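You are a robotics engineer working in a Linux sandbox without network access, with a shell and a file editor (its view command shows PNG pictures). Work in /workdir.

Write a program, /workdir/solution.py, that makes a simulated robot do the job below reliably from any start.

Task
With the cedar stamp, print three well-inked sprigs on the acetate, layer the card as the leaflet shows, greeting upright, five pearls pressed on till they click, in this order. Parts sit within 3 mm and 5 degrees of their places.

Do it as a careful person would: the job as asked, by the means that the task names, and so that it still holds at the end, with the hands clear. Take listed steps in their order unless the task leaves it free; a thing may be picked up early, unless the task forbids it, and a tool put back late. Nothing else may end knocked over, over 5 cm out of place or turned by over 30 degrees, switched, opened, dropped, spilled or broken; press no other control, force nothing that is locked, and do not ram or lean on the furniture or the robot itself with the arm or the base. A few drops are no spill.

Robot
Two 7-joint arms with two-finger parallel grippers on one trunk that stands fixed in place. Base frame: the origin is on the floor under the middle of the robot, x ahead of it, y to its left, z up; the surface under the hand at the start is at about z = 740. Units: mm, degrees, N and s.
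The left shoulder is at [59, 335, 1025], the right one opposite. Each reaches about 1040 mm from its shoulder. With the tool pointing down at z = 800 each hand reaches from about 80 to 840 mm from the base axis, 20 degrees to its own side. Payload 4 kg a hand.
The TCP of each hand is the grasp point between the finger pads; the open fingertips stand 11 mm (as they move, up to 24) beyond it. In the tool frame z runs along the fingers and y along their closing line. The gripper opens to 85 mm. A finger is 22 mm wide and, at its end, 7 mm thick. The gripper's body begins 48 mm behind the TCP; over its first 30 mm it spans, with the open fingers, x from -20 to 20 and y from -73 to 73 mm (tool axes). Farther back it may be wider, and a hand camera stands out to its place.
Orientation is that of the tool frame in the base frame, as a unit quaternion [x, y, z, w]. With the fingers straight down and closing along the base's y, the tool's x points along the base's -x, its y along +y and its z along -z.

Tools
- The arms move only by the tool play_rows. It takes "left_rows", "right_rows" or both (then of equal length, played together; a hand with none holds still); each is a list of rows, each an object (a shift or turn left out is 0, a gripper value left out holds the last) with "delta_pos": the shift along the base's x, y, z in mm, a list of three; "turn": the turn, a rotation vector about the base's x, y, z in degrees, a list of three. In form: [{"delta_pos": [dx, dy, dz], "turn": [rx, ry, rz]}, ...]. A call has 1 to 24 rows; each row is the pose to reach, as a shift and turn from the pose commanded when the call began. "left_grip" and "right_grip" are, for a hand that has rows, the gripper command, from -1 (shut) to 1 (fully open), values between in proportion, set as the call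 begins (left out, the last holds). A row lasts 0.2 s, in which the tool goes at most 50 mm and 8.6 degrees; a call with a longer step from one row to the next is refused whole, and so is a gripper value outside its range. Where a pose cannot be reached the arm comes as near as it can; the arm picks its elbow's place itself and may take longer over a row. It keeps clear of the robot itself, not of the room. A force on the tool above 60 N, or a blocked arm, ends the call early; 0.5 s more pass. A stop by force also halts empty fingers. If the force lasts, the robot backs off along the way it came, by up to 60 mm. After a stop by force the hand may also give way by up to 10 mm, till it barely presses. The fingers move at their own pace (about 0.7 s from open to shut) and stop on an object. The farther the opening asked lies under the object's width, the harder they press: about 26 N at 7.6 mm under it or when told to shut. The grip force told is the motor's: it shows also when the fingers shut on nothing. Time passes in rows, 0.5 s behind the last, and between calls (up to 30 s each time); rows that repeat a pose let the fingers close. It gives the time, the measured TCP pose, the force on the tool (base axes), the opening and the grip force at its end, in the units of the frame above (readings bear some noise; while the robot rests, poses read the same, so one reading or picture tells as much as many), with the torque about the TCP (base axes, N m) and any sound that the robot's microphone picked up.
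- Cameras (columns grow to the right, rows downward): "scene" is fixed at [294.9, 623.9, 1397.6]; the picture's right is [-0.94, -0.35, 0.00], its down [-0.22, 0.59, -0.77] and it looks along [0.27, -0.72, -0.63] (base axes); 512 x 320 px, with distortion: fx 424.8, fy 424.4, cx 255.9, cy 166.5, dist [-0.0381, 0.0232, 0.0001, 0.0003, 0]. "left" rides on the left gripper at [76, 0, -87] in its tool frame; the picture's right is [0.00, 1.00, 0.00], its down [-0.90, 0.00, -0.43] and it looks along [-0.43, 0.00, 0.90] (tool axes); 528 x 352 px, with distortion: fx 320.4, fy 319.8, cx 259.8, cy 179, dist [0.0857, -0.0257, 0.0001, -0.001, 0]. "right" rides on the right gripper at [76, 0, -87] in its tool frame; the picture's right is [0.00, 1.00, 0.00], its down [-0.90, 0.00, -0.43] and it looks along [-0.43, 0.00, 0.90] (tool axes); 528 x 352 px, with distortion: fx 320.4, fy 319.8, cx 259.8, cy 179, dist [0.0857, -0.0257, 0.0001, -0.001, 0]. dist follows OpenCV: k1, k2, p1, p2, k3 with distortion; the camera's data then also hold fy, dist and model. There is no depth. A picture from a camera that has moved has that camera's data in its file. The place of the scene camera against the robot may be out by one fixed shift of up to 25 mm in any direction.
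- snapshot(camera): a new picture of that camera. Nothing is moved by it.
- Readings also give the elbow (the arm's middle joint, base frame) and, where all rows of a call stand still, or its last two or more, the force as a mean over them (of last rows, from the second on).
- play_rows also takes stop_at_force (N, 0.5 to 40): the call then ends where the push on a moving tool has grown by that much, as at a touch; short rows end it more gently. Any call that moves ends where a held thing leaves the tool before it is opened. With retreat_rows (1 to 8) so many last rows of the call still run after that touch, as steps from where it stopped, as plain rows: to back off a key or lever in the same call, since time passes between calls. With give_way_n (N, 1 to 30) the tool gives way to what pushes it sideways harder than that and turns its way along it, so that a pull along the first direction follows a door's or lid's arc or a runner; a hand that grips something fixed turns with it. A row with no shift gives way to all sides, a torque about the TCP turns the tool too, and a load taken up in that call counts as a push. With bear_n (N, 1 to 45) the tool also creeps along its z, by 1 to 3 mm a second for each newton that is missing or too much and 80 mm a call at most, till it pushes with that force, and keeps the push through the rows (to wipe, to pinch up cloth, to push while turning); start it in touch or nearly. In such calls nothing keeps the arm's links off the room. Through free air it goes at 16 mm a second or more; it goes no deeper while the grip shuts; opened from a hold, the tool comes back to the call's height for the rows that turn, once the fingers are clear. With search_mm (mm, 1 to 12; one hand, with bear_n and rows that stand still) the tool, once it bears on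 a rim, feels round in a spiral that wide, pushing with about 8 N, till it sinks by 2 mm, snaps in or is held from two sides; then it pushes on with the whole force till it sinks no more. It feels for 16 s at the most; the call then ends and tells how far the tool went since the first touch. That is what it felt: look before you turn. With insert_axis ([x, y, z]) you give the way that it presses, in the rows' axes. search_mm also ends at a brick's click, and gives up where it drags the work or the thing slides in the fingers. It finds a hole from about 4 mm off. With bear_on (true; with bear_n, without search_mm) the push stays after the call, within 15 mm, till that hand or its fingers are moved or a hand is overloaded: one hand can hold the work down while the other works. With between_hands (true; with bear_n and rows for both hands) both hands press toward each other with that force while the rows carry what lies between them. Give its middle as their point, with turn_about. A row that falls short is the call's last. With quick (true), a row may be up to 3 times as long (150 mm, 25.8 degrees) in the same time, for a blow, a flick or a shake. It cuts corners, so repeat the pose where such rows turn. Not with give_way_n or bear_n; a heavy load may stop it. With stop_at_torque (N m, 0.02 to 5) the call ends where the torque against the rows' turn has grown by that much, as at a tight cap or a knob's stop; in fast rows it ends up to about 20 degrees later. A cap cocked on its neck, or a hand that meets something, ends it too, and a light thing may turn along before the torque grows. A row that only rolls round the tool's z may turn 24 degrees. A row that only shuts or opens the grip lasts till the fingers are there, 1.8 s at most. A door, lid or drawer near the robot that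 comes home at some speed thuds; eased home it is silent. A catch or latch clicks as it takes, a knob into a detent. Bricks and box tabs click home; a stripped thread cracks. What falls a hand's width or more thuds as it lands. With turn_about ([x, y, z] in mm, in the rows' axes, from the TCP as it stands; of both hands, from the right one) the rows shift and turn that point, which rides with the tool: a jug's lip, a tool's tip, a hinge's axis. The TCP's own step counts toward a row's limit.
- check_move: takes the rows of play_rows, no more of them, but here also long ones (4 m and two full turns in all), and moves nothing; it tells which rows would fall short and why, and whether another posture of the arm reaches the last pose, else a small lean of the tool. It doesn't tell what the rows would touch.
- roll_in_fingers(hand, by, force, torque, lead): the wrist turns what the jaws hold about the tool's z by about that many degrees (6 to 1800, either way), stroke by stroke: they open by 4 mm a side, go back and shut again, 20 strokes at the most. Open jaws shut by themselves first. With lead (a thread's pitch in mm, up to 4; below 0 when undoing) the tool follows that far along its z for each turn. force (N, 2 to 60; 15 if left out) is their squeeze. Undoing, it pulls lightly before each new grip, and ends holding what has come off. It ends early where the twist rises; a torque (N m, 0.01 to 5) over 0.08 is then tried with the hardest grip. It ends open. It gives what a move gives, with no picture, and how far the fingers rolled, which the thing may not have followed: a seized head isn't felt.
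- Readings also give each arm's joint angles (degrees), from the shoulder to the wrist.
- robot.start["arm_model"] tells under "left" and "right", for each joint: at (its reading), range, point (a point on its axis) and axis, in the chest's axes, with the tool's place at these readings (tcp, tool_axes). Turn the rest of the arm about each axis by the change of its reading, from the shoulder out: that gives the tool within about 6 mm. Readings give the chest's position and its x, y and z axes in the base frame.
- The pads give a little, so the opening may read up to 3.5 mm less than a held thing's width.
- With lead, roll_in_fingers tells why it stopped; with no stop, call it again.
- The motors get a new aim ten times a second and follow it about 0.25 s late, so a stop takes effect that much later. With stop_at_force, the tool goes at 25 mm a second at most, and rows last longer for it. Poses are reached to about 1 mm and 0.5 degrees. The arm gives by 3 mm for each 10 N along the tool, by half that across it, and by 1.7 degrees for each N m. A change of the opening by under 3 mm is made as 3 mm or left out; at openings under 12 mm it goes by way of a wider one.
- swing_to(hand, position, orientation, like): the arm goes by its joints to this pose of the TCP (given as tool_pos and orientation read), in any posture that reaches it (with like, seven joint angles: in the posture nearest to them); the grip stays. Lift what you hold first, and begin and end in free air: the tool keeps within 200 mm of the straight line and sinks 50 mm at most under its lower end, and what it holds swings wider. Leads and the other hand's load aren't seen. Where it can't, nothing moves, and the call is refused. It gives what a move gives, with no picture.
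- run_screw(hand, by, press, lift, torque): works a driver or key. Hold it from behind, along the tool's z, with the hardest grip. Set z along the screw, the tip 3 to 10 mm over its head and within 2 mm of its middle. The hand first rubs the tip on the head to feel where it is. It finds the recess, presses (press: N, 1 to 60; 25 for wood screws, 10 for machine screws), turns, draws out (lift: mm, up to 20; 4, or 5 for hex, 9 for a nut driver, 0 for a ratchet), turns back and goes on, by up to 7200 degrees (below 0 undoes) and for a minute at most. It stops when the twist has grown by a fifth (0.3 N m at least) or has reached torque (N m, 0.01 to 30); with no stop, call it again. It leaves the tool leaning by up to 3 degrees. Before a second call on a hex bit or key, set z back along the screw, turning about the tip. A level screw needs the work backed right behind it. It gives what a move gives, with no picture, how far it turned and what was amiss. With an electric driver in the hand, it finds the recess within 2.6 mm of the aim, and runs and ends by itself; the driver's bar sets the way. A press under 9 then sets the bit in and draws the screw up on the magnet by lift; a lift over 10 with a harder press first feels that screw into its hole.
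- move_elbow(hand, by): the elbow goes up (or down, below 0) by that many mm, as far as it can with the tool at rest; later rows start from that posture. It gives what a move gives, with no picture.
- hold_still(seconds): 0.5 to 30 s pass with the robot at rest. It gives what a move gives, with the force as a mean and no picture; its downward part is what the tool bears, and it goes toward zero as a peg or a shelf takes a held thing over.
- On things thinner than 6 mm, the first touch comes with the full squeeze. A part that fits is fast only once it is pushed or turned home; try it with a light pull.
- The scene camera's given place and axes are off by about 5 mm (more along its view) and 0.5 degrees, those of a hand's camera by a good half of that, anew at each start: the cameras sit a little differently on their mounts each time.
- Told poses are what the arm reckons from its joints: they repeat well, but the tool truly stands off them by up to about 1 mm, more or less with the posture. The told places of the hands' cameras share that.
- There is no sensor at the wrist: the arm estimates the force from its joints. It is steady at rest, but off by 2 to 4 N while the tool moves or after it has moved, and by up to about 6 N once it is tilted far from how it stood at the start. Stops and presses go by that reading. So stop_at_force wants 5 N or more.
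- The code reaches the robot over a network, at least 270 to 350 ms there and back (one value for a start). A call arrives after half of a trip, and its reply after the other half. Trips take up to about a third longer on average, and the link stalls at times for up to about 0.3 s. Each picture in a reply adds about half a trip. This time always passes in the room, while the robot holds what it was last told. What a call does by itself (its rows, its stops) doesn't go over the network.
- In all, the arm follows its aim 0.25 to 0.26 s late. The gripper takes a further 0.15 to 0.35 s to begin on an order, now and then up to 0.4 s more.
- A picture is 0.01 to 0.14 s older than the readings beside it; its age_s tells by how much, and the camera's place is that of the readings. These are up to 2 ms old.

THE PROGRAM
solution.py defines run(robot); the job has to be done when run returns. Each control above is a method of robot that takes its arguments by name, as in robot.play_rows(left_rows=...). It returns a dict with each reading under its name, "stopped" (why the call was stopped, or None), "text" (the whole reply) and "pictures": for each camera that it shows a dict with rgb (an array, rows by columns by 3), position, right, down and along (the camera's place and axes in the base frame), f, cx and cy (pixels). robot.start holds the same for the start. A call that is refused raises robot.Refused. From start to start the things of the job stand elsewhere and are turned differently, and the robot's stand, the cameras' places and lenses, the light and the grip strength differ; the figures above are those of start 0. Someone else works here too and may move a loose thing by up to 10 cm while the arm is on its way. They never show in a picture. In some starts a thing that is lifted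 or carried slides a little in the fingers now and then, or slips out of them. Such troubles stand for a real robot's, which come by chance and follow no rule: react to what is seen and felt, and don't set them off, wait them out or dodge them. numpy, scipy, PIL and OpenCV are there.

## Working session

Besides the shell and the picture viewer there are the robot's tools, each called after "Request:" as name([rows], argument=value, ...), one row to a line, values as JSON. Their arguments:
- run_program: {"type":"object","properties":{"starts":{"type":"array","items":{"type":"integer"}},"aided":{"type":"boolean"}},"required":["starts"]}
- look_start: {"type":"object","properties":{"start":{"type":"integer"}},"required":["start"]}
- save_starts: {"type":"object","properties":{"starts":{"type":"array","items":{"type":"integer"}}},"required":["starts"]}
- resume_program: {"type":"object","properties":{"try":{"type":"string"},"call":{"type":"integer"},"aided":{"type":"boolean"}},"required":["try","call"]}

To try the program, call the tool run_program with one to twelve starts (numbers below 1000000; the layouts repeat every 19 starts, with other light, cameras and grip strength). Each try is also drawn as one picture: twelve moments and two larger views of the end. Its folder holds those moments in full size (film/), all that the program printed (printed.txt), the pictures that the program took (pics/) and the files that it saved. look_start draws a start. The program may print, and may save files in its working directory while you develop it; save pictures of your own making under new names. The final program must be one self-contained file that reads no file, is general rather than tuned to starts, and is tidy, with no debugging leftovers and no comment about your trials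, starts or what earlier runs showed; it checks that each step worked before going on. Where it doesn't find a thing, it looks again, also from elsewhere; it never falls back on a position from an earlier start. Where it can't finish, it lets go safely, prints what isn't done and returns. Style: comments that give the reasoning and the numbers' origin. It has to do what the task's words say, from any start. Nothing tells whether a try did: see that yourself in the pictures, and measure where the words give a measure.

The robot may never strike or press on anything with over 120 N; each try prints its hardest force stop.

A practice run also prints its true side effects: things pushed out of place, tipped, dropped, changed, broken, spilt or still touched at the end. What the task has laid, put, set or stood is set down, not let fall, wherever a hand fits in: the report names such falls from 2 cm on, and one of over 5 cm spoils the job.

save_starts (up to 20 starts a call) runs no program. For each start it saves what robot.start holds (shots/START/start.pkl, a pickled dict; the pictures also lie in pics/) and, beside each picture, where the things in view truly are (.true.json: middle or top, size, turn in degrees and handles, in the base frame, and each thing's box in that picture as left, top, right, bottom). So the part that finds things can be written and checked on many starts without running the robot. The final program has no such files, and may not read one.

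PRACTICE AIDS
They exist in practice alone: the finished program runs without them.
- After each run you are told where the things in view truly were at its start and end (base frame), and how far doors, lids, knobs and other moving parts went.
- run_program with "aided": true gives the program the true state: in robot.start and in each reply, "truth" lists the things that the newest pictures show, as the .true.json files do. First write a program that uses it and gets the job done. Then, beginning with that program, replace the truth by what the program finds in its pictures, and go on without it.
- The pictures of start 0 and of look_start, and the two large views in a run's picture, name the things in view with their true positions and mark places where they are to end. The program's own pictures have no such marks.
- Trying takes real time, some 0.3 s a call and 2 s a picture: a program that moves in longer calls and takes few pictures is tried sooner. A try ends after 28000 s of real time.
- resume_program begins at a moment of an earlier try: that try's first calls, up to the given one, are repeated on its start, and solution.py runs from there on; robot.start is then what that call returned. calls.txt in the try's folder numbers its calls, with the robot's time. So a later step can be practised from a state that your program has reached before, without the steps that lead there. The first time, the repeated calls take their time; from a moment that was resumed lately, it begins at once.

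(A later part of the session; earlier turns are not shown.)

```bash
cd /workdir; cat src/c.py
```

```text
# ---------------------------------------------------------------- the things

# Sizes were measured in calibrated pictures, heights by touch.
BOARD_THICK, RAIL_HIGH, CARD_THICK = 6, 9, 5
PEGS = [(x, y) for x in (-56, 56) for y in (56, -56)]
PEG_RADIUS, HOLE_RADIUS = 3.0, 3.75
SHOULDER, PIN_TOP = 23, 31  # above the card: there a peg narrows to a pin, and the pin ends
PEARL_RADIUS, PEARL_HIGH = 8, 16
# The sprig's pairs of twigs: root on the stem, reach to the side, rise towards the tip.
SPRIG_TWIGS = [(-10.4, 10.8, 7.2), (-5.8, 11.7, 9.2), (-0.9, 9.6, 9.8), (3.7, 6.5, 8.7), (7.4, 3.0, 7.2)]

# Colours as ranges of (lightness, red over green, green over blue) against the wood.
GOLD = (-2, 2), (-0.2, 0.4), (0.3, 3)
RED = (-2, 1), (0.28, 3), (-1, 0.3)
GREEN = (-1.4, 0.2), (-1.5, -0.3), (-0.06, 0.6)
WHITE = (-0.15, 2), (-0.22, 0.0), (-0.5, -0.07)
PAPER = (-0.5, 0.4), (-0.16, -0.035), (-0.01, 0.18)
DARK = (-4, -0.6), (-0.7, 0.1), (-0.6, 0.6)
UP = np.array([0.0, 0.0, 1.0])


def likeness(colours, ranges):
    """1 inside the ranges, 0 outside, with a soft border."""
    low, high = np.array(ranges).T
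    return np.clip(0.5 + np.minimum(colours - low, high - colours) / [0.2, 0.05, 0.06], 0, 1).prod(-1)


# An outline is an array of samples, each (point, direction out of the material, tangent).

def box_outline(half_x, half_y, outward=1):
    samples = []
    for normal, far, half in (((1, 0, 0), half_x, half_y), ((0, 1, 0), half_y, half_x),
                              ((-1, 0, 0), half_x, half_y), ((0, -1, 0), half_y, half_x)):
        normal, tangent = np.array(normal), np.cross(UP, normal)
        for along in np.linspace(2 - half, half - 2, int(min(half, 20 + half / 4))):
            samples.append((far * normal + along * tangent, outward * normal, tangent))
    return np.array(samples, float)


def arc_outline(centre, radius, first, second, span, count, outward=1):
    """A circle's arc in the plane of two unit vectors, up to span degrees each side of the first."""
    angles = np.radians(np.linspace(-span, span, count))[:, None]
    radial = np.cos(angles) * first + np.sin(angles) * second
    tangent = np.cos(angles) * second - np.sin(angles) * first
    return np.stack([centre + radius * radial, outward * radial, tangent], 1)


def post_outline(foot, radius, height, eye):
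    """Both flanks and the foot of an upright cylinder, as an eye sees them."""
    toward = (eye - foot) * [1, 1, 0] + 1e-6
    toward /= norm(toward)
    side = np.cross(UP, toward)
    left, right = ([(foot + sign * radius * side + z * UP, sign * side, UP)
                    for z in np.linspace(1, height - 1, 8)] for sign in (1, -1))
    arc = arc_outline(foot, radius, toward if eye[2] > foot[2] else -toward, side, 80, 14)
    return np.concatenate([right[::-1], arc, left])


@dataclass(frozen=True)
class Slab:
    """A flat thing with a rectangular top."""
    name: str
    half_x: float
    half_y: float
    thick: float
    colour: tuple
    period: int           # the turn after which it looks the same
    holes: tuple = ()
    window: float = 0     # half the width of a frame's opening
    marks: tuple = ()     # patches (x, y, half x, half y, colour channel, least step from the plain face)

    @property
    def rim_colour(self):
        return self.colour

    @property
    def width(self):
        """What the fingers span: the narrow way across, or one rim of a frame."""
        return self.half_x - self.window if self.window else 2 * min(self.half_x, self.half_y)

    def face(self, points, margin=0.0):
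        inside = in_box(points, 0, 0, self.half_x + margin, self.half_y + margin)
        return inside & ~in_box(points, 0, 0, self.window - margin, self.window - margin) if self.window else inside

    def outline(self, eye):
        pieces = [box_outline(self.half_x, self.half_y)]
        if self.window:
            pieces.append(box_outline(self.window, self.window, -1))
        pieces += [arc_outline((x, y, 0), HOLE_RADIUS, *np.eye(3)[:2], 171, 20, -1) for x, y in self.holes]
        return np.concatenate(pieces)


class Card(Slab):
    """The card back. Its paper hardly differs from the wood, so its pegs are its outline."""

    rim_colour = GOLD

    def outline(self, eye):
        # Blur lifts a dark peg's foot: by parallax the paper lies 0.3 mm under it.
        return np.concatenate([post_outline(np.array([x, y, 0.3]), PEG_RADIUS, SHOULDER - 2, eye)
                               for x, y in PEGS])


class Pearl(Slab):
    """A cylinder under a half sphere. Its flanks mirror the board and look a little thin."""

    def face(self, points, margin=0.0):
        return norm(points[..., :2], axis=-1) <= PEARL_RADIUS + margin

    def outline(self, eye):
        middle = -PEARL_RADIUS * UP
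        ray = (middle - eye) / norm(middle - eye)
        crown = UP - ray[2] * ray + 1e-6
        crown /= norm(crown)
        return np.concatenate([post_outline(-PEARL_HIGH * UP, PEARL_RADIUS - 0.2, PEARL_HIGH - PEARL_RADIUS, eye),
                               arc_outline(middle, PEARL_RADIUS, crown, np.cross(ray, crown), 85, 18)])


def holes_at(x):
    return (x, 56), (x, -56)


CARD = Card("card back", 67.5, 67.5, CARD_THICK, PAPER, 90)
GREEN_BAND = Slab("green band", 15, 67.5, 5, GREEN, 360, holes_at(3.5))
RED_BAND = Slab("red band", 21, 67.5, 5, RED, 360, holes_at(-9.5))
WINDOW = Slab("acetate window", 67.5, 67.5, 9, WHITE, 90, tuple(PEGS), 47.25)
GOLD_FRAME = Slab("gold frame", 67.5, 67.5, 4, GOLD, 90, tuple(PEGS), 47.25)
HOLLY = Slab("holly band", 11.15, 67.5, 4, WHITE, 180, holes_at(0),
             marks=((0, 25, 3, 8, 1, -0.15), (0, -25, 3, 8, 1, -0.15)))  # two green leaves
GREETING = Slab("greeting band", 11.5, 67.5, 4, WHITE, 360, holes_at(0),
                marks=((-1, 47, 2, 1, 0, -0.2), (-2, 0, 4, 37, 1, 0.04)))  # dark tree on the left, red words
STAMP = Slab("stamp", 20, 18, 23.7, (), 360)
PAD = Slab("ink pad", 34, 48, 5, DARK, 180)  # the tin, which is its outline; the felt stands on that
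PEARL = Pearl("pearl", PEARL_RADIUS, PEARL_RADIUS, PEARL_HIGH, RED, 1)


# ---------------------------------------------------------------- fitting

def crest(before, at, after):
    """Where a parabola through three samples peaks, from the middle one."""
    return np.clip((after - before) / (2 * (2 * at - before - after) + 1e-9), -0.5, 0.5)


def find_edges(picture, frame, shape, reach):
    """Where the picture has edges within reach mm of a shape's outline.

    Returns the outline's points, their edge pixels, the edges' normals, and how many
    samples were in view. Of several edges, the one with the thing's own colour just
    inside it wins, which tells a top face's rim from its side's foot and its shadow.
    """
    outline = shape.outline(carry(inv(frame), picture.eye[:3, 3]))
    points, outward, tangent = carry(frame, outline[:, 0]), *np.moveaxis(outline[:, 1:] @ frame[:3, :3].T, 1, 0)
    pixels, inner = picture.project(points), picture.project(points - 2 * outward)
    normals = (picture.project(points + 0.1 * tangent) - pixels)[:, ::-1] * [1, -1]
    normals *= (np.sign((normals * (pixels - inner)).sum(1)) / (norm(normals, axis=1) + 1e-9))[:, None]
    width = max(2.0, reach * picture.focal[0] / norm(frame[:3, 3] - picture.eye[:3, 3]))
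    steps = np.arange(-int(2 * width) - 6, int(2 * width) + 7) / 2
    tracks = pixels[:, None] + steps[:, None] * normals[:, None]
    clear = picture.at(picture.clear, tracks) > 0
    seen = clear[:, abs(steps) <= 2].all(1)
    if seen.sum() < 10:
        return outline[:0, 0], pixels[:0], normals[:0], 0
    tracks, clear, normals = tracks[seen], clear[seen], normals[seen]
    behind = np.roll(picture.colours_at(tracks)[0], 5, axis=1)
    if reach > 2 and shape.rim_colour:
        alike = likeness(behind, shape.rim_colour)
    else:  # close to the truth, the thing's colour can be read on the spot
        own = median_filter(picture.colours_at(inner[seen])[0], (11, 1), mode="nearest")
        alike = np.exp(-0.5 * (((behind - own[:, None]) / [0.35, 0.15, 0.15]) ** 2).sum(2))
    rgb = picture.at(picture.rgb, tracks)
    slope = norm(gaussian_filter1d(rgb, 1.2, 1, order=1), axis=2) / (rgb.mean((1, 2))[:, None] + 30)
    peak = (slope >= np.roll(slope, 1, 1)) & (slope > np.roll(slope, -1, 1)) & (slope > 0.012)  # over the grain
    score = peak * clear * (abs(steps) <= width) * np.sqrt(slope) * np.exp(-0.5 * (steps / width) ** 2) * (0.03 + alike)
    rows, best = np.arange(len(score)), score.argmax(1).clip(1, len(steps) - 2)
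    between = crest(*(slope[rows, best + k] for k in (-1, 0, 1))) / 2
    found = score[rows, best] > 0
    hits = tracks[rows, best] + between[:, None] * normals
    return outline[seen, 0][found], hits[found], normals[found], int(seen.sum())


def edge_misfit(picture, frame, edges, eye=None):
    points, hits, normals, _ = edges
    return ((picture.project(carry(frame, points), eye) - hits) * normals).sum(1)


@dataclass
class Fit:
    frame: np.ndarray
    match: float  # share of the features in view that lie where the pose says
    seen: float   # share of the features that is in view


def fit_outline(pictures, shape, guess, spread, reaches=(5, 3, 1.5, 1)):
    """The pose near a guess at which a shape's outline lies on the pictures' edges.

    spread is how far the guess may be out, along and about its own axes. Blur makes a bright
    thing look a little too wide, and so too near; that width is a seventh unknown (pixels).
    """
    x, errors, seen = np.zeros(7), [], 0
    for reach in reaches:
        edges = [find_edges(picture, guess @ from_vector(x), shape, reach) for picture in pictures]
        seen = sum(found[3] for found in edges)
        if not seen:
            return Fit(guess, 0.0, 0.0)

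        def misfit(x):
            frame = guess @ from_vector(x)
            return np.concatenate([edge_misfit(p, frame, found) for p, found in zip(pictures, edges)]) + x[6]

        x = least_squares(misfit, lambda x: x / [*spread, 0.3], x, 0.5 * reach)
        errors = misfit(x)
    match = (abs(errors) < 0.9 * reaches[-1]).sum() / seen
    return Fit(guess @ from_vector(x), match, seen / len(pictures) / len(shape.outline(UP)))


def calibrate(pictures, fits, height):
    """Finds a camera's mounting error from fits of the pegs seen from several sides.

    Returns the card's fit, with the match of the worst view. The card's height is given,
    as the views cannot tell it from the camera's.
    """
    camera, card = pictures[0].camera, levelled(fits[0].frame, height)
    edges = [find_edges(picture, fit.frame, CARD, 1) for picture, fit in zip(pictures, fits)]
    spread = [4, 4, 4, 0.6, 0.6, 0.6, 9, 9, 9]  # twice the mounts' told scatter; the card is free

    def misfits(x):
        frame = card @ pose(x[6], x[7], 0, x[8])
        return [edge_misfit(p, frame, found, p.told @ from_vector(x[:6])) for p, found in zip(pictures, edges)]

    camera.on_hand[:3, 3] = np.mean([(inv(p.hand) @ p.told)[:3, 3] for p in pictures], 0)
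    x = np.r_[camera.error, 0, 0, 0]
    for noise in (20, 3, 0.5):
        x = least_squares(lambda x: np.concatenate(misfits(x)), lambda x: x / spread, x, noise)
    camera.error = x[:6]
    match = min((abs(errors) < 1.5).sum() / max(found[3], 1) for errors, found in zip(misfits(x), edges))
    return Fit(card @ pose(x[6], x[7], 0, x[8]), match, 1.0)


# ---------------------------------------------------------------- searching

def sprig(points, width):
    """The sprig, tip towards +x, drawn with lines of that width: 1 on a line, 0 off it."""
    t = np.linspace(0, 1, 60)[:, None]
    lines = [np.hstack([31.5 * t - 16.2, 0 * t])]
    lines += [np.hstack([root + rise * t ** 1.5, reach * t]) for root, reach, rise in SPRIG_TWIGS]
    folded = np.stack([points[..., 0], abs(points[..., 1])], -1)
    return np.exp(-0.5 * (cKDTree(np.vstack(lines)).query(folded)[0] / width) ** 2).astype(np.float32)


def detail(image, seen, fine, coarse):
    """What is left of an image between two blurs (pixels): lines without light and shade."""
    seen = seen.astype(np.float32)
    fine, coarse = (cv2.GaussianBlur(image * seen, (0, 0), s) / (cv2.GaussianBlur(seen, (0, 0), s) + 1e-3)
                    for s in (fine, coarse))
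    return (fine - coarse) * seen


class Pattern:
    """A drawing on a thing's top. Small patches of it are found in a picture one by one,
    so that it may be partly hidden."""

    STEP = 0.35  # about a pixel of a close picture

    def __init__(self, points, image, patch):
        self.points, self.image, self.half = points, image, int(patch / 2 / self.STEP)
        inner = np.zeros(image.shape, np.uint8)
        inner[self.half:-self.half, self.half:-self.half] = 1
        corners = cv2.goodFeaturesToTrack(image, 150, 0.03, self.half * 0.7, mask=inner, blockSize=self.half)
        self.spots = [] if corners is None else corners[:, 0, ::-1].astype(int)

    @classmethod
    def learn(cls, pictures, frames, half_x, half_y, patch):
        points = grid(half_x, half_y, cls.STEP)
        views = [cls.lines(picture, carry(frame, points)) for picture, frame in zip(pictures, frames)]
        return cls(points, np.mean([lines for lines, _ in views], 0), patch)

    @staticmethod
    def lines(picture, points):
        colours, seen = picture.colours(points)
        return detail(colours[..., 0], seen, 0.7, 6), seen

    def find_patches(self, picture, frame, reach):
        """The drawing's points, the pixels where they were found, and how many were in view."""
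        slack = int(reach / self.STEP) + 1
        half_x, half_y = self.points[-1, -1, :2] + (slack + 0.5) * self.STEP
        view, seen = self.lines(picture, carry(frame, grid(half_x, half_y, self.STEP)))
        points, moves, count = [], [], 0
        for i, j in self.spots:
            top, left, size = i - self.half, j - self.half, 2 * self.half + 1
            area = np.s_[top:top + size + 2 * slack, left:left + size + 2 * slack]
            if seen[area].mean() < 0.9:
                continue
            count += 1
            scores = cv2.matchTemplate(view[area], self.image[top:top + size, left:left + size], cv2.TM_CCOEFF_NORMED)
            a, b = np.unravel_index(scores.argmax(), scores.shape)
            if scores[a, b] > 0.55 and 0 < a < 2 * slack and 0 < b < 2 * slack:
                points.append(self.points[i, j])
                moves.append((a - slack + crest(*scores[a - 1:a + 2, b]), b - slack + crest(*scores[a, b - 1:b + 2]), 0))
        points, moves = np.reshape(points, (-1, 3)), np.reshape(moves, (-1, 3))
        return points, picture.project(carry(frame, points + moves * self.STEP)), count

    def fit(self, picture, guess, spread, reaches=(3, 1.2)):
        x = np.zeros(6)
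        for reach in reaches:
            points, hits, count = self.find_patches(picture, guess @ from_vector(x), reach)
            if len(points) < 5:
                return Fit(guess, 0.0, 0.0)

            def misfit(x):
                return (picture.project(carry(guess @ from_vector(x), points)) - hits).ravel()

            for noise in (reach, 0.3):
                x = least_squares(misfit, lambda x: x / spread, x, noise)
        good = (norm(misfit(x).reshape(-1, 2), axis=1) < 1).sum()
        return Fit(guess @ from_vector(x), good / count, good / len(self.spots))


@functools.cache
def drawn_sprig():
    points = grid(18, 15, Pattern.STEP)
    return Pattern(points, detail(-sprig(points, 0.6), np.ones(points.shape[:2]), 0.7, 6), 11)


@functools.cache
def templates(shape):
    """(grid step, [(yaw, template)]) for a shape at every turn that looks different."""
    if shape is STAMP:
        points = grid(22, 22, 1)
        drawings = [(yaw, -sprig(carry(pose(yaw=-yaw), points), 0.9)) for yaw in range(0, 360, 6)]
        return 1, [(yaw, detail(drawn, np.ones_like(drawn), 0.3, 2.5)) for yaw, drawn in drawings]
    step = 1 if shape is PEARL else 2
    radius = np.hypot(shape.half_x, shape.half_y) + 10
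    turned = []
    for yaw in range(0, min(shape.period, 180), 3):
        points = carry(pose(yaw=-yaw), grid(radius, radius, step))
        face, ring = shape.face(points), shape.face(points, 9) & ~shape.face(points, 4)
        turned.append((yaw, (face / face.sum() - ring / ring.sum()).astype(np.float32)))
    return step, turned


def candidates(picture, shape, around, span, count):
    """Rough poses, best first, within span mm of a pose and at its height.

    A place scores where the shape's face has its colour and the ring round it has not.
    The stamp is as pale as the board, so it is told by the sprig drawn on its top.
    """
    step, turned = templates(shape)
    margin = len(turned[0][1]) // 2
    points = grid(span + margin * step, span + margin * step, step) + around[:3, 3]
    colours, seen = picture.colours(points)
    if not seen.any():
        return []
    box = tuple(slice(max(ks.min() - margin, 0), ks.max() + margin + 1) for ks in np.nonzero(seen))
    points, colours, seen = points[box], colours[box], seen[box]
    if min(seen.shape) <= 2 * margin:
        return []
    if shape is STAMP:  # the noise keeps blank places from matching by chance
        evidence = detail(colours[..., 0], seen, 0.6, 2.5) + np.random.default_rng(0).normal(0, 0.01, seen.shape)
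        method = cv2.TM_CCOEFF_NORMED
    else:
        evidence, method = np.where(seen, likeness(colours, shape.colour), 0.2), cv2.TM_CCORR
    scores = np.array([cv2.matchTemplate(evidence.astype(np.float32), t, method) for _, t in turned])
    best, yaws, found = scores.max(0), scores.argmax(0), []
    while len(found) < count and best.max() > 0.3:
        i, j = np.unravel_index(best.argmax(), best.shape)
        found.append((float(best[i, j]), pose(*points[i + margin, j + margin], turned[yaws[i, j]][0])))
        cv2.circle(best, (int(j), int(i)), int(max(min(shape.half_x, 25) + 6, shape.half_y / 2) / step), 0, -1)
    return found


def marks_shown(picture, shape, frame):
    """Whether a band bears its own decoration, the right way round."""
    def patch(x, y, half_x, half_y):
        colours, seen = picture.colours(carry(frame @ pose(x, y), grid(half_x, half_y, 0.5)))
        return colours[seen] if seen.mean() > 0.5 else np.full((1, 3), np.nan)

    for x, y, half_x, half_y, channel, least in shape.marks:
        plain = np.median(np.vstack([patch(side, y, 0.5, half_y + 4) for side in (-9, 9)]), 0)
        if not (patch(x, y, half_x, half_y).mean(0) - plain)[channel] / least >= 1:
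            return False
    return True


def refine(picture, shape, guess, seen=0.6):
    """The fit of a resting thing near a guess, or None if the picture does not bear it out."""
    if shape is STAMP:
        fit = drawn_sprig().fit(picture, guess, np.array([4, 4, 0.5, 0.2, 0.2, 6]), (2.2, 1.2))
        return fit if fit.seen > 0.45 else None
    if shape is PEARL:  # too small to show its height, and round
        fit = fit_outline([picture], shape, guess, np.array([5, 5, 0.3, 0.1, 0.1, 0.1]), (4, 2.5, 1.5, 1))
    elif shape is PAD:  # black on black: its edges do not show its height
        fit = fit_outline([picture], shape, guess, np.array([8, 8, 0.5, 0.3, 0.3, 5]), (5, 3, 2))
        colours, shown = picture.colours(carry(fit.frame, grid(shape.half_x - 3, shape.half_y - 3, 3)))
        fit.match *= likeness(colours[shown], shape.colour).sum() / max(shown.sum(), 1)
    else:
        fit = fit_outline([picture], shape, guess, np.array([8, 8, 6, 3, 3, 5]))
    return fit if fit.match > 0.72 and fit.seen > seen and marks_shown(picture, shape, fit.frame) else None


def recognise(picture, shape, around, span, floor, seen=0.6):
    """Yields the fits of a shape within span mm of a pose, best first.

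    floor(x, y) is the height of what lies under a place. Of the turns that look alike,
    a fit has the one nearest to the given pose's.
    """
    sunk = PEARL_RADIUS if shape is PEARL else 0  # a pearl's blob is that of its middle
    for _, guess in candidates(picture, shape, shifted(around, z=-sunk), span, 8):
        rest = floor(*guess[:2, 3]) + shape.thick + (RAIL_HIGH / 2 if shape.holes else 0)
        guess = shifted(picture.at_height(guess, rest - sunk), z=sunk)
        turns = (0, 180) if shape.period == 360 and shape.holes else (0,)
        fits = [fit for turn in turns if (fit := refine(picture, shape, guess @ pose(yaw=turn), seen))]
        if fits:
            fit = max(fits, key=lambda fit: fit.match)
            fit.frame = fit.frame @ pose(yaw=shape.period * round(wrap(yaw_of(around) - yaw_of(fit.frame)) / shape.period))
            yield fit
```

```bash
cd /workdir; cat src/d.py
```

```text
# ---------------------------------------------------------------- arms

FLIP = pose(pitch=180)  # from a hand's frame to the tool's, and back
TOUCH = 6               # N; the force reading is off by up to 4 N while the arm moves
REACH = 722             # shoulder to wrist; upper arm and forearm make 735 mm
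TWISTS = 15, 325        # the last joint's range of 350 degrees, less what the elbow's posture takes


class Arm:
    def __init__(self, robot, name):
        self.robot, self.name, self.side = robot, name, 1 if name == "left" else -1
        model = robot.start["arm_model"][name]
        self.shoulder = np.add(robot.start["chest position"], model["point"][1])
        self.hand_length = norm(np.subtract(model["tcp"], model["point"][5]))
        self.strength = None  # the hardest squeeze
        self.held = None   # the shape in the fingers
        self.hold = None   # its pose in the hand's frame
        self.heard = ""
        self.read(robot.start)
        self.camera = Camera(robot.start["pictures"][name], self.pose)

    def read(self, reply):
        tool = pose(*reply[self.name + "_tool_pos"])
        tool[:3, :3] = Rotation.from_quat(reply[self.name + "_orientation"]).as_matrix()
        self.pose = tool @ FLIP
        self.opening = reply[self.name + "_grip_width"]
        self.squeeze = reply[self.name + "_finger_force"]
        self.heard += str(reply.get("heard") or "")

    def look(self):
        data = self.robot.snapshot(camera=self.name)["pictures"][self.name]
        return Picture(data, self.camera, self.pose[:3, 3], self.opening)

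    def posture(self, frames):
        """For hand poses: how far the wrist is from the shoulder, its bearing from there,
        and how far the last joint is wound up."""
        wrist = frames[..., :3, 3] + self.hand_length * frames[..., :3, 2] - self.shoulder
        bearing = np.degrees(np.arctan2(wrist[..., 1], wrist[..., 0]))
        yaw = np.degrees(np.arctan2(frames[..., 1, 0], frames[..., 0, 0]))
        return norm(wrist, axis=-1), bearing, (self.side * (yaw - bearing) + 10) % 360 - 10

    def strain(self, frames):
        """A cost for hand poses: 0 well within the arm's range, infinite outside it."""
        reach, _, twist = self.posture(frames)
        slack = np.minimum(twist - TWISTS[0], TWISTS[1] - twist)
        cost = np.maximum(reach - 690, 0) / 20 + np.maximum(25 - slack, 0) / 25
        return np.where((reach <= REACH) & (slack >= 0), cost, np.inf)

    def coordinates(self, frame):
        """Place, lean about the base's x and y, and yaw. On a straight line between two sets of
        these the wrist goes straight as well, and the last joint never passes its stop."""
        _, bearing, twist = self.posture(frame)
        axis = np.cross(UP, frame[:3, 2])
        lean = np.r_[frame[:3, 3], axis / (norm(axis) + 1e-12) * tilt_of(frame)]
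        wound = bearing + self.side * twist
        return np.r_[lean[:5], wound + wrap(yaw_of(inv(from_vector(lean)) @ frame) - wound)]

    def play(self, frames, opening=None, guard=None):
        """Goes through poses, one a row. Returns whether it got to the last without a touch."""
        rows = [{"delta_pos": (frame[:3, 3] - self.pose[:3, 3]).tolist(),
                 "turn": to_vector(frame @ inv(self.pose))[3:].tolist()} for frame in frames]
        order = {self.name + "_rows": rows}
        if opening is not None:
            order[self.name + "_grip"] = float(np.clip(opening / 42.5 - 1, -1, 1))
        if guard:
            order["stop_at_force"] = guard
        return self.run(order)

    def run(self, order):
        reply = self.robot.play_rows(**order)
        self.read(reply)
        if self.held and not self.is_gripping(self.held.width):
            name, self.held = self.held.name, None
            raise Dropped(f"the {name} slipped out of the fingers")
        return not reply["stopped"]

    def move(self, target, pace=35, opening=None, guard=None):
        """Goes straight to a pose, pace mm a row. Returns False if it met something."""
        while True:
            start = self.coordinates(self.pose)
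            way = self.coordinates(target) - start
            count = int(np.ceil(max(norm(way[:3]) / pace, norm(way[3:]) / 7.5, 1)))
            rows = min(count, 22)  # keeps a call's turn under 180 degrees
            stations = start + np.outer(np.arange(1, rows + 1) / count, way)
            frames = [from_vector([*station[:5], 0]) @ pose(yaw=station[5]) for station in stations]
            if not self.play(frames, opening, guard):
                return False
            if gap(self.pose, frames[-1])[0] > 12:
                raise Trouble(f"the {self.name} arm cannot get to {np.round(target[:3, 3])}")
            if rows == count:
                return True

    def travel(self, target, height, opening=None):
        """Up to a height of the TCP, across, and down."""
        over_here = shifted(self.pose, z=max(height - self.pose[2, 3], 0))
        over_there = shifted(target, z=max(height - target[2, 3], 0))
        stations = [over_here] * bool(height - self.pose[2, 3] > 2) + [over_there] + [target] * bool(height - target[2, 3] > 2)
        for station in stations:
            if not self.move(station, opening=opening if station is not over_here else None):
                raise Trouble(f"the {self.name} arm was stopped on its way")

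    def rise(self, by, pace=15):
        self.move(shifted(self.pose, z=by), pace)

    def lower(self, target, pace=1.0, guard=TOUCH):
        """A slow, guarded move. The stop comes 0.25 s late, so 1 mm a row adds about 4 N."""
        return self.move(target, pace, guard=guard)

    def settle(self, target, points=((0, 0, 0),), tolerance=0.45):
        """Corrects until points of the hand's frame are over their places at a target pose.

        The joints stick and then jump by up to 1 mm, so a small error is ordered only in part.
        """
        for _ in range(6):
            error = carry(target, points) - carry(self.pose, points)
            if norm(error[:, :2], axis=1).max() < tolerance and abs(error[:, 2]).max() < 1.2:
                return
            step = to_vector(inv(self.pose) @ target)
            self.move(self.pose @ from_vector(step * (0.6 if abs(error).max() < 1.5 else 1)), 15)

    def grip(self, opening):
        self.play([self.pose], opening)

    def take(self, width, force):
        """The squeeze sets in 1 mm under a thing's width, and grows by a tenth of the strength a mm."""
        self.grip(width - 1 - 10 * force / self.strength if force < 0.8 * self.strength else 0)
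        return self.is_gripping(width)

    def is_gripping(self, width):
        return abs(self.opening - width) < 3 and self.squeeze > 3

    def let_go(self, clearance=9):
        self.held = None
        self.grip(self.opening + clearance)

    def bear(self, force, seconds):
        self.run({self.name + "_rows": [{}] * int(seconds / 0.2), "bear_n": force})

    def rest_pose(self):
        return pose(450, self.side * 410, 1000, self.side * 90)

    def unfold(self):
        """Takes the elbow-up posture for which the ranges above hold."""
        target = shifted(self.rest_pose(), 30, -self.side * 80, 20) @ FLIP
        self.read(self.robot.swing_to(hand=self.name, position=target[:3, 3].tolist(), like=[0, 20, 0, 85, 0, 75, 90],
                                      orientation=Rotation.from_matrix(target[:3, :3]).as_quat().tolist()))

    def park(self):
        if self.side * self.pose[1, 3] < 300 or self.pose[2, 3] < 950:
            if self.pose[2, 3] < 840:
                self.move(shifted(self.pose, z=845 - self.pose[2, 3]))
            self.move(self.rest_pose(), 45)
```

```bash
cd /workdir; sed -n 1,290p src/e.py
```

```text
# ---------------------------------------------------------------- the job

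# From the leaflet, bottom layer first: x on the card, and the height of the underside.
LAYERS = [(GREEN_BAND, 52.5, 0), (RED_BAND, -46.5, 0), (WINDOW, 0, 5), (GOLD_FRAME, 0, 14),
          (HOLLY, 56, 18), (GREETING, -56, 18)]
PINS = PEGS[:2] + [(56, 0)] + PEGS[2:]  # the third is the holly's own
# The leaflet draws the sprigs at (25, +-26), turned by 127 degrees, and at (-9, 0). There the
# stamp's block would land on the window's rim; these are the nearest places that leave it
# 2 mm, and that keep the prints as far apart as drawn.
SPRIGS = [(23, 21.3, -106), (-13, 0, 0), (23, -21.3, 106)]
FILM, FELT = 1, 10                      # the film's top over the window's underside; the felt's over the tin
BOARD_HALF, WALL_X = (175, 310), 165    # the board and its rear wall, from the card's middle
HOVER = 55                              # from this far over a grip the camera sees the whole thing
LAYER_SQUEEZE = 15                      # N; the holly band begins to buckle at about 24
# Where else to try when a hole misses its peg: rings round the aim, finer than the play.
RETRIES = [(0, 0)] * 2 + [(radius * np.cos(angle), radius * np.sin(angle))
                          for radius, count in ((0.7, 4), (1.4, 8)) for angle in np.arange(count) * 2 * np.pi / count]
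# A pearl finds its pin from 1 mm off. It is seen aslant, so most of its error lies along the hand's x.
PEARL_RETRIES = [(0, 0)] + [(sign * x, y) for x, y in ((1.2, 0), (2.4, 0), (0.6, 1.1), (0.6, -1.1), (1.8, 1.1),
                                                       (1.8, -1.1), (3.6, 0)) for sign in (1, -1)]


@dataclass(eq=False)
class Thing:
    shape: Slab
    frame: np.ndarray   # where it was last seen
    known: bool = False


@dataclass
class Plan:
    cost: float
    arm: Arm = None
    grip: np.ndarray = None   # the hand's pose in the thing's frame
    goals: list = None        # the poses that the thing is to be taken to


def grips_on(shape):
    """Yields (x, y, yaw, cost) for the ways to take a shape from above."""
    if shape is PEARL:
        for yaw in range(0, 360, 15):
            yield 0, 0, yaw, 0
    elif shape is STAMP:
        for yaw in (0, 180):
            yield 0, 0, yaw, 0
    else:  # across a band, or across one of a frame's four rims; at the middle it hangs level
        middle = (shape.half_x + shape.window) / 2 if shape.window else 0
        for rim, along, yaw in itertools.product(range(4 if shape.window else 1), (0, -9, 9, -18, 18), (-90, 90)):
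            x, y, _ = carry(pose(yaw=90 * rim), (middle, along, 0))
            yield x, y, yaw + 90 * rim, abs(along) / 15 + rim % 2 / 2


@functools.cache
def leaning_grips(shape):
    """All hand poses on a shape, and their costs.

    The far row is out of reach with the fingers straight down, so the hand may lean. A lean
    about the closing line keeps the pads upright; any other is a last resort.
    """
    # The tips over the underside: clear of the window's rim when printing, of the top bands
    # under a pearl, and of the film. Other layers are covered over their whole edge.
    lift = {STAMP: 12, PEARL: 2, WINDOW: 2.3}.get(shape)
    rolls = (0,) if shape in (PEARL, STAMP) else (0, -5, 5, -10, 10)
    grips, costs = [], []
    for (x, y, yaw, cost), lean, roll in itertools.product(grips_on(shape), range(-24, 25, 4), rolls):
        corner = 9 * abs(np.sin(np.radians(lean))) + shape.width / 2 * abs(np.sin(np.radians(roll)))
        z = (lift + corner if lift else -0.5) - shape.thick
        grips.append(pose(x, y, z, yaw, lean, roll) @ pose(z=tip_length(shape.width)))
        costs.append(cost + abs(lean) / 12 + (lean / 14) ** 2 + abs(roll) / 1.5)
    return np.array(grips), np.array(costs)


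class Job:
    def __init__(self, robot):
        self.arms = [Arm(robot, "left"), Arm(robot, "right")]
        self.card = pose(620, 0, 740 + BOARD_THICK + CARD_THICK)  # only where to look first
        self.notes = None
        self.things, self.to_do = [], ["the sprigs"] + [f"the {shape.name}" for shape, *_ in LAYERS] + ["the pearls"]

    def run(self):
        self.get_bearings()
        self.print_sprigs()
        self.done()
        for layer in LAYERS:
            self.lay(*layer)
            self.done()
        self.set_pearls()
        self.done()

    def done(self):
        print("done:", self.to_do.pop(0))

    # ---- looking

    @property
    def board(self):
        return self.card[2, 3] - CARD_THICK

    def floor(self, x, y):
        on_board = in_box(carry(inv(self.card), (x, y, 0)), 0, 0, *BOARD_HALF)
        return self.board - (0 if on_board else BOARD_THICK)

    def thing(self, shape):
        return next(thing for thing in self.things if thing.shape is shape)

    def take_over(self, arm):
        """One arm works at a time; the other waits at its side."""
        for other in self.arms:
            if other is not arm:
                other.park()

    def view_from(self, arm, station):
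        self.take_over(arm)
        arm.travel(station, self.board + 100, 85)
        return arm.look()

    def get_bearings(self):
        for arm in self.arms:
            arm.unfold()
        views = []
        for arm in self.arms:  # two pictures of each half of the table
            pair = [self.view_from(arm, pose(620, arm.side * 200, 980, arm.side * 90)),
                    self.view_from(arm, pose(640, arm.side * 150, 980, 180, 10))]
            arm.camera.learn_wood(pair)
            views += pair
        card = Thing(CARD, self.card)
        if not any(self.spot(card, picture, 300) for picture in views[::-1]):
            self.search(card)
        self.card = levelled(card.frame)
        for arm in self.arms[::-1]:
            self.calibrate_on_card(arm)
        for shape in [STAMP, PAD] + [layer[0] for layer in LAYERS] + [PEARL] * len(PINS):
            thing = Thing(shape, levelled(self.card, self.board + shape.thick + 3))
            any(self.spot(thing, picture, 550) for picture in views)
            self.things.append(thing)

    def calibrate_on_card(self, arm):
        """The cameras sit up to 6 mm off their told places. Four views of the pegs give that
        error, a touch gives the card's height, and the pictures give its printed notes."""
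        for height in (100, 115):
            pictures, fits = [], []
            for yaw in (270, 180, 90, 30):
                picture = self.view_from(arm, self.card @ pose(z=height, yaw=arm.side * yaw) @ pose(8))
                for fit in itertools.islice(recognise(picture, CARD, self.card, 30, self.floor), 1):
                    pictures.append(picture)
                    fits.append(fit)
            if len(fits) < 3:
                continue
            over = levelled(fits[-1].frame) @ pose(z=tip_length(0), yaw=arm.side * 90)
            arm.move(shifted(over, z=45), opening=0)
            arm.move(shifted(over, z=11))
            if arm.lower(shifted(over, z=-11)):
                raise Trouble("the card is not where it was seen")
            top = arm.pose[2, 3] - tip_length(0)
            arm.strength = arm.squeeze / 0.8  # shut on nothing, the motor gives four fifths
            arm.rise(70, 25)
            card = calibrate(pictures, fits, top)
            if card.match > 0.75:
                self.card = card.frame
                frames = [fit_outline([picture], CARD, self.card, np.array([1, 1, 1, 0.1, 0.1, 1]), (2, 1.5, 1)).frame
                          for picture in pictures]
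                arm.camera.notes = Pattern.learn(pictures, frames, 58, 62, 11)
                return
        raise Trouble(f"the {arm.name} camera cannot make out the card's pegs")

    def spot(self, thing, picture, span, seen=0.6):
        """Updates a thing's pose from a picture; False if the picture does not show it."""
        unmoved = thing.known and refine(picture, thing.shape, thing.frame, seen)
        fits = [unmoved] if unmoved else recognise(picture, thing.shape, thing.frame, span, self.floor, seen)
        if thing.shape is PEARL:  # the nearest that is neither on the card nor one of the others
            others = [other.frame for other in self.things if other.shape is PEARL and other.known and other is not thing]
            fits = sorted((fit for fit in fits if all(gap(fit.frame, other)[0] > 13 for other in others) and not self.on_pin(fit.frame, picture)),
                          key=lambda fit: gap(fit.frame, thing.frame)[0])
        for fit in fits:
            thing.frame, thing.known = fit.frame, True
            return True
        return False

    def look_closer(self, thing, pictures):
        """One picture leaves a layer's height unsure by 4 mm; two from different heights tell it."""
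        if thing.shape.holes:
            fit = fit_outline(pictures, thing.shape, thing.frame, np.array([4, 4, 5, 4, 4, 2]), (3, 1.5, 1, 1))
        else:
            fit = refine(pictures[-1], thing.shape, thing.frame, 0.2)
        thing.known = bool(fit) and fit.match > 0.65
        if thing.known:
            thing.frame = levelled(fit.frame) if tilt_of(fit.frame) < 1.5 else fit.frame
        return thing.known

    def on_pin(self, pearl, picture):
        there = picture.at_height(pearl, self.card[2, 3] + SHOULDER + PEARL_HIGH)
        return norm(carry(inv(self.card), there[:3, 3])[:2] - PINS, axis=1).min() < 9

    def search(self, thing):
        """Looks along the table, first near where a thing was last, then from the other side."""
        thing.known = False
        for turn in (90, 270):
            for y in sorted(self.card[1, 3] + np.arange(-440, 441, 110), key=lambda y: abs(y - thing.frame[1, 3])):
                arm = self.arms[int(y < 0)]
                station = pose(self.card[0, 3], y, self.board + 180, arm.side * turn)
                if np.isfinite(arm.strain(station)) and self.spot(thing, self.view_from(arm, station), 650):
                    return
        raise Trouble(f"the {thing.shape.name} is nowhere to be seen")

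    def track_card(self, picture):
        """The card has 1 mm of play in its nest, so its notes are read anew before each step."""
        fit = picture.camera.notes.fit(picture, levelled(self.card), np.array([2, 2, 1, 0.1, 0.1, 1]))
        if fit.seen > 0.06:
            self.card = fit.frame
        return fit.seen > 0.06

    def measure_hold(self, arm, picture):
        """Updates the held thing's pose in the hand; False if it cannot be made out."""
        shape, expected = arm.held, picture.hand @ arm.hold
        best = Fit(expected, 0.0, 0.0)
        # The pads leave it free to slide along x and z and to turn about y.
        for x, z, pitch in [(0, 0, 0)] + list(itertools.product((0, -6, 6), (0, -5), (0, -7, 7, -15, 15)))[1:]:
            middle = pose(z=-tip_length(arm.opening) + 3)
            guess = picture.hand @ middle @ pose(x, 0, z, 0, pitch) @ inv(middle) @ arm.hold
            if shape is STAMP:
                fit = self.label.fit(picture, guess, np.array([3, 1, 3, 1, 3, 2]))
            elif shape is PEARL:
                fit = fit_outline([picture], shape, guess, np.array([2, 2, 0.7, 0.3, 0.3, 0.1]), (3, 1.5, 1))
            else:
                fit = fit_outline([picture], shape, guess, np.array([4, 4, 2, 2, 2, 3]), (4, 2, 1, 1))
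            if fit.match > best.match and fit.seen > 0.2:
                best = fit
            if best.match > 0.8:
                break
        if best.match > 0.6:
            arm.hold = inv(picture.hand) @ best.frame
        return best.match > 0.6

    # ---- taking and putting down

    def plan(self, thing, choices):
        """The best arm and grip for a thing. Each choice is a list of poses to take it to."""
        grips, costs = leaning_grips(thing.shape)
        resting = thing.frame if tilt_of(thing.frame) > 4 else levelled(thing.frame)
        costs = costs + self.crowding(thing, resting @ grips)
        best = Plan(np.inf)
        for arm in self.arms:
            taking = costs + arm.strain(shifted(resting @ grips, z=HOVER))
            for goals in choices:
                total = taking + sum(arm.strain(shifted(goal @ grips, z=25)) for goal in goals)
                if thing.shape is PEARL:  # with the camera over the card, to read its notes
                    eyes = goals[0] @ grips @ arm.camera.on_hand
                    total = total + norm(eyes[:, :2, 3] - self.card[:2, 3], axis=1) / 60
                if total.min() < best.cost:
                    best = Plan(total.min(), arm, grips[total.argmin()], goals)
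        return best

    def crowding(self, thing, hands):
        """A cost for hand poses whose open fingers would come down on something else."""
        width = thing.shape.width
        tips = [(x, side * (width / 2 + y), -tip_length(width), 1) for x in (-11, 0, 11) for side in (-1, 1) for y in (3, 10, 18)]
        points = np.einsum("nij,kj->nki", hands, tips)[..., :3]
        blocked = carry(inv(self.card), points)[..., 0] > WALL_X
        for other in self.things + [Thing(CARD, self.card, True)]:
            if other.known and other is not thing:
                local = carry(inv(other.frame), points)
                blocked |= other.shape.face(local, 2) & (local[..., 2] < (FELT if other.shape is PAD else 0))
        return 4 * blocked.any(1) + 10 * blocked.mean(1)

    def over_floor(self, hand, width):
        """A hand pose, raised if need be to keep the fingertips off the board or table."""
        corners = carry(hand, list(itertools.product((-9, 9), (-width / 2, width / 2), [-tip_length(width)])))
        return shifted(hand, z=max(0, *(self.floor(x, y) + 0.5 - z for x, y, z in corners)))

    def pick(self, thing, choices):
        """Takes a thing and lifts it a little. Returns the plan that it went by."""
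        shape = thing.shape
        for _ in range(8):
            if not thing.known:
                self.search(thing)
            plan, expected = self.plan(thing, choices), thing.frame
            if not plan.arm:
                raise Trouble(f"the {shape.name} lies out of reach")
            arm = plan.arm
            self.take_over(arm)
            arm.travel(shifted(expected @ plan.grip, z=HOVER), self.board + 80, shape.width + 12)
            pictures = [arm.look()]
            thing.known = self.spot(thing, pictures[0], 130, 0.45)
            if not thing.known or max(gap(expected, thing.frame)) > 10:
                continue
            arm.move(shifted(thing.frame @ plan.grip, z=min(shape.thick + 12, 20)), 15)
            if self.look_closer(thing, pictures + [arm.look()]):
                target = self.over_floor(thing.frame @ plan.grip, shape.width)
```

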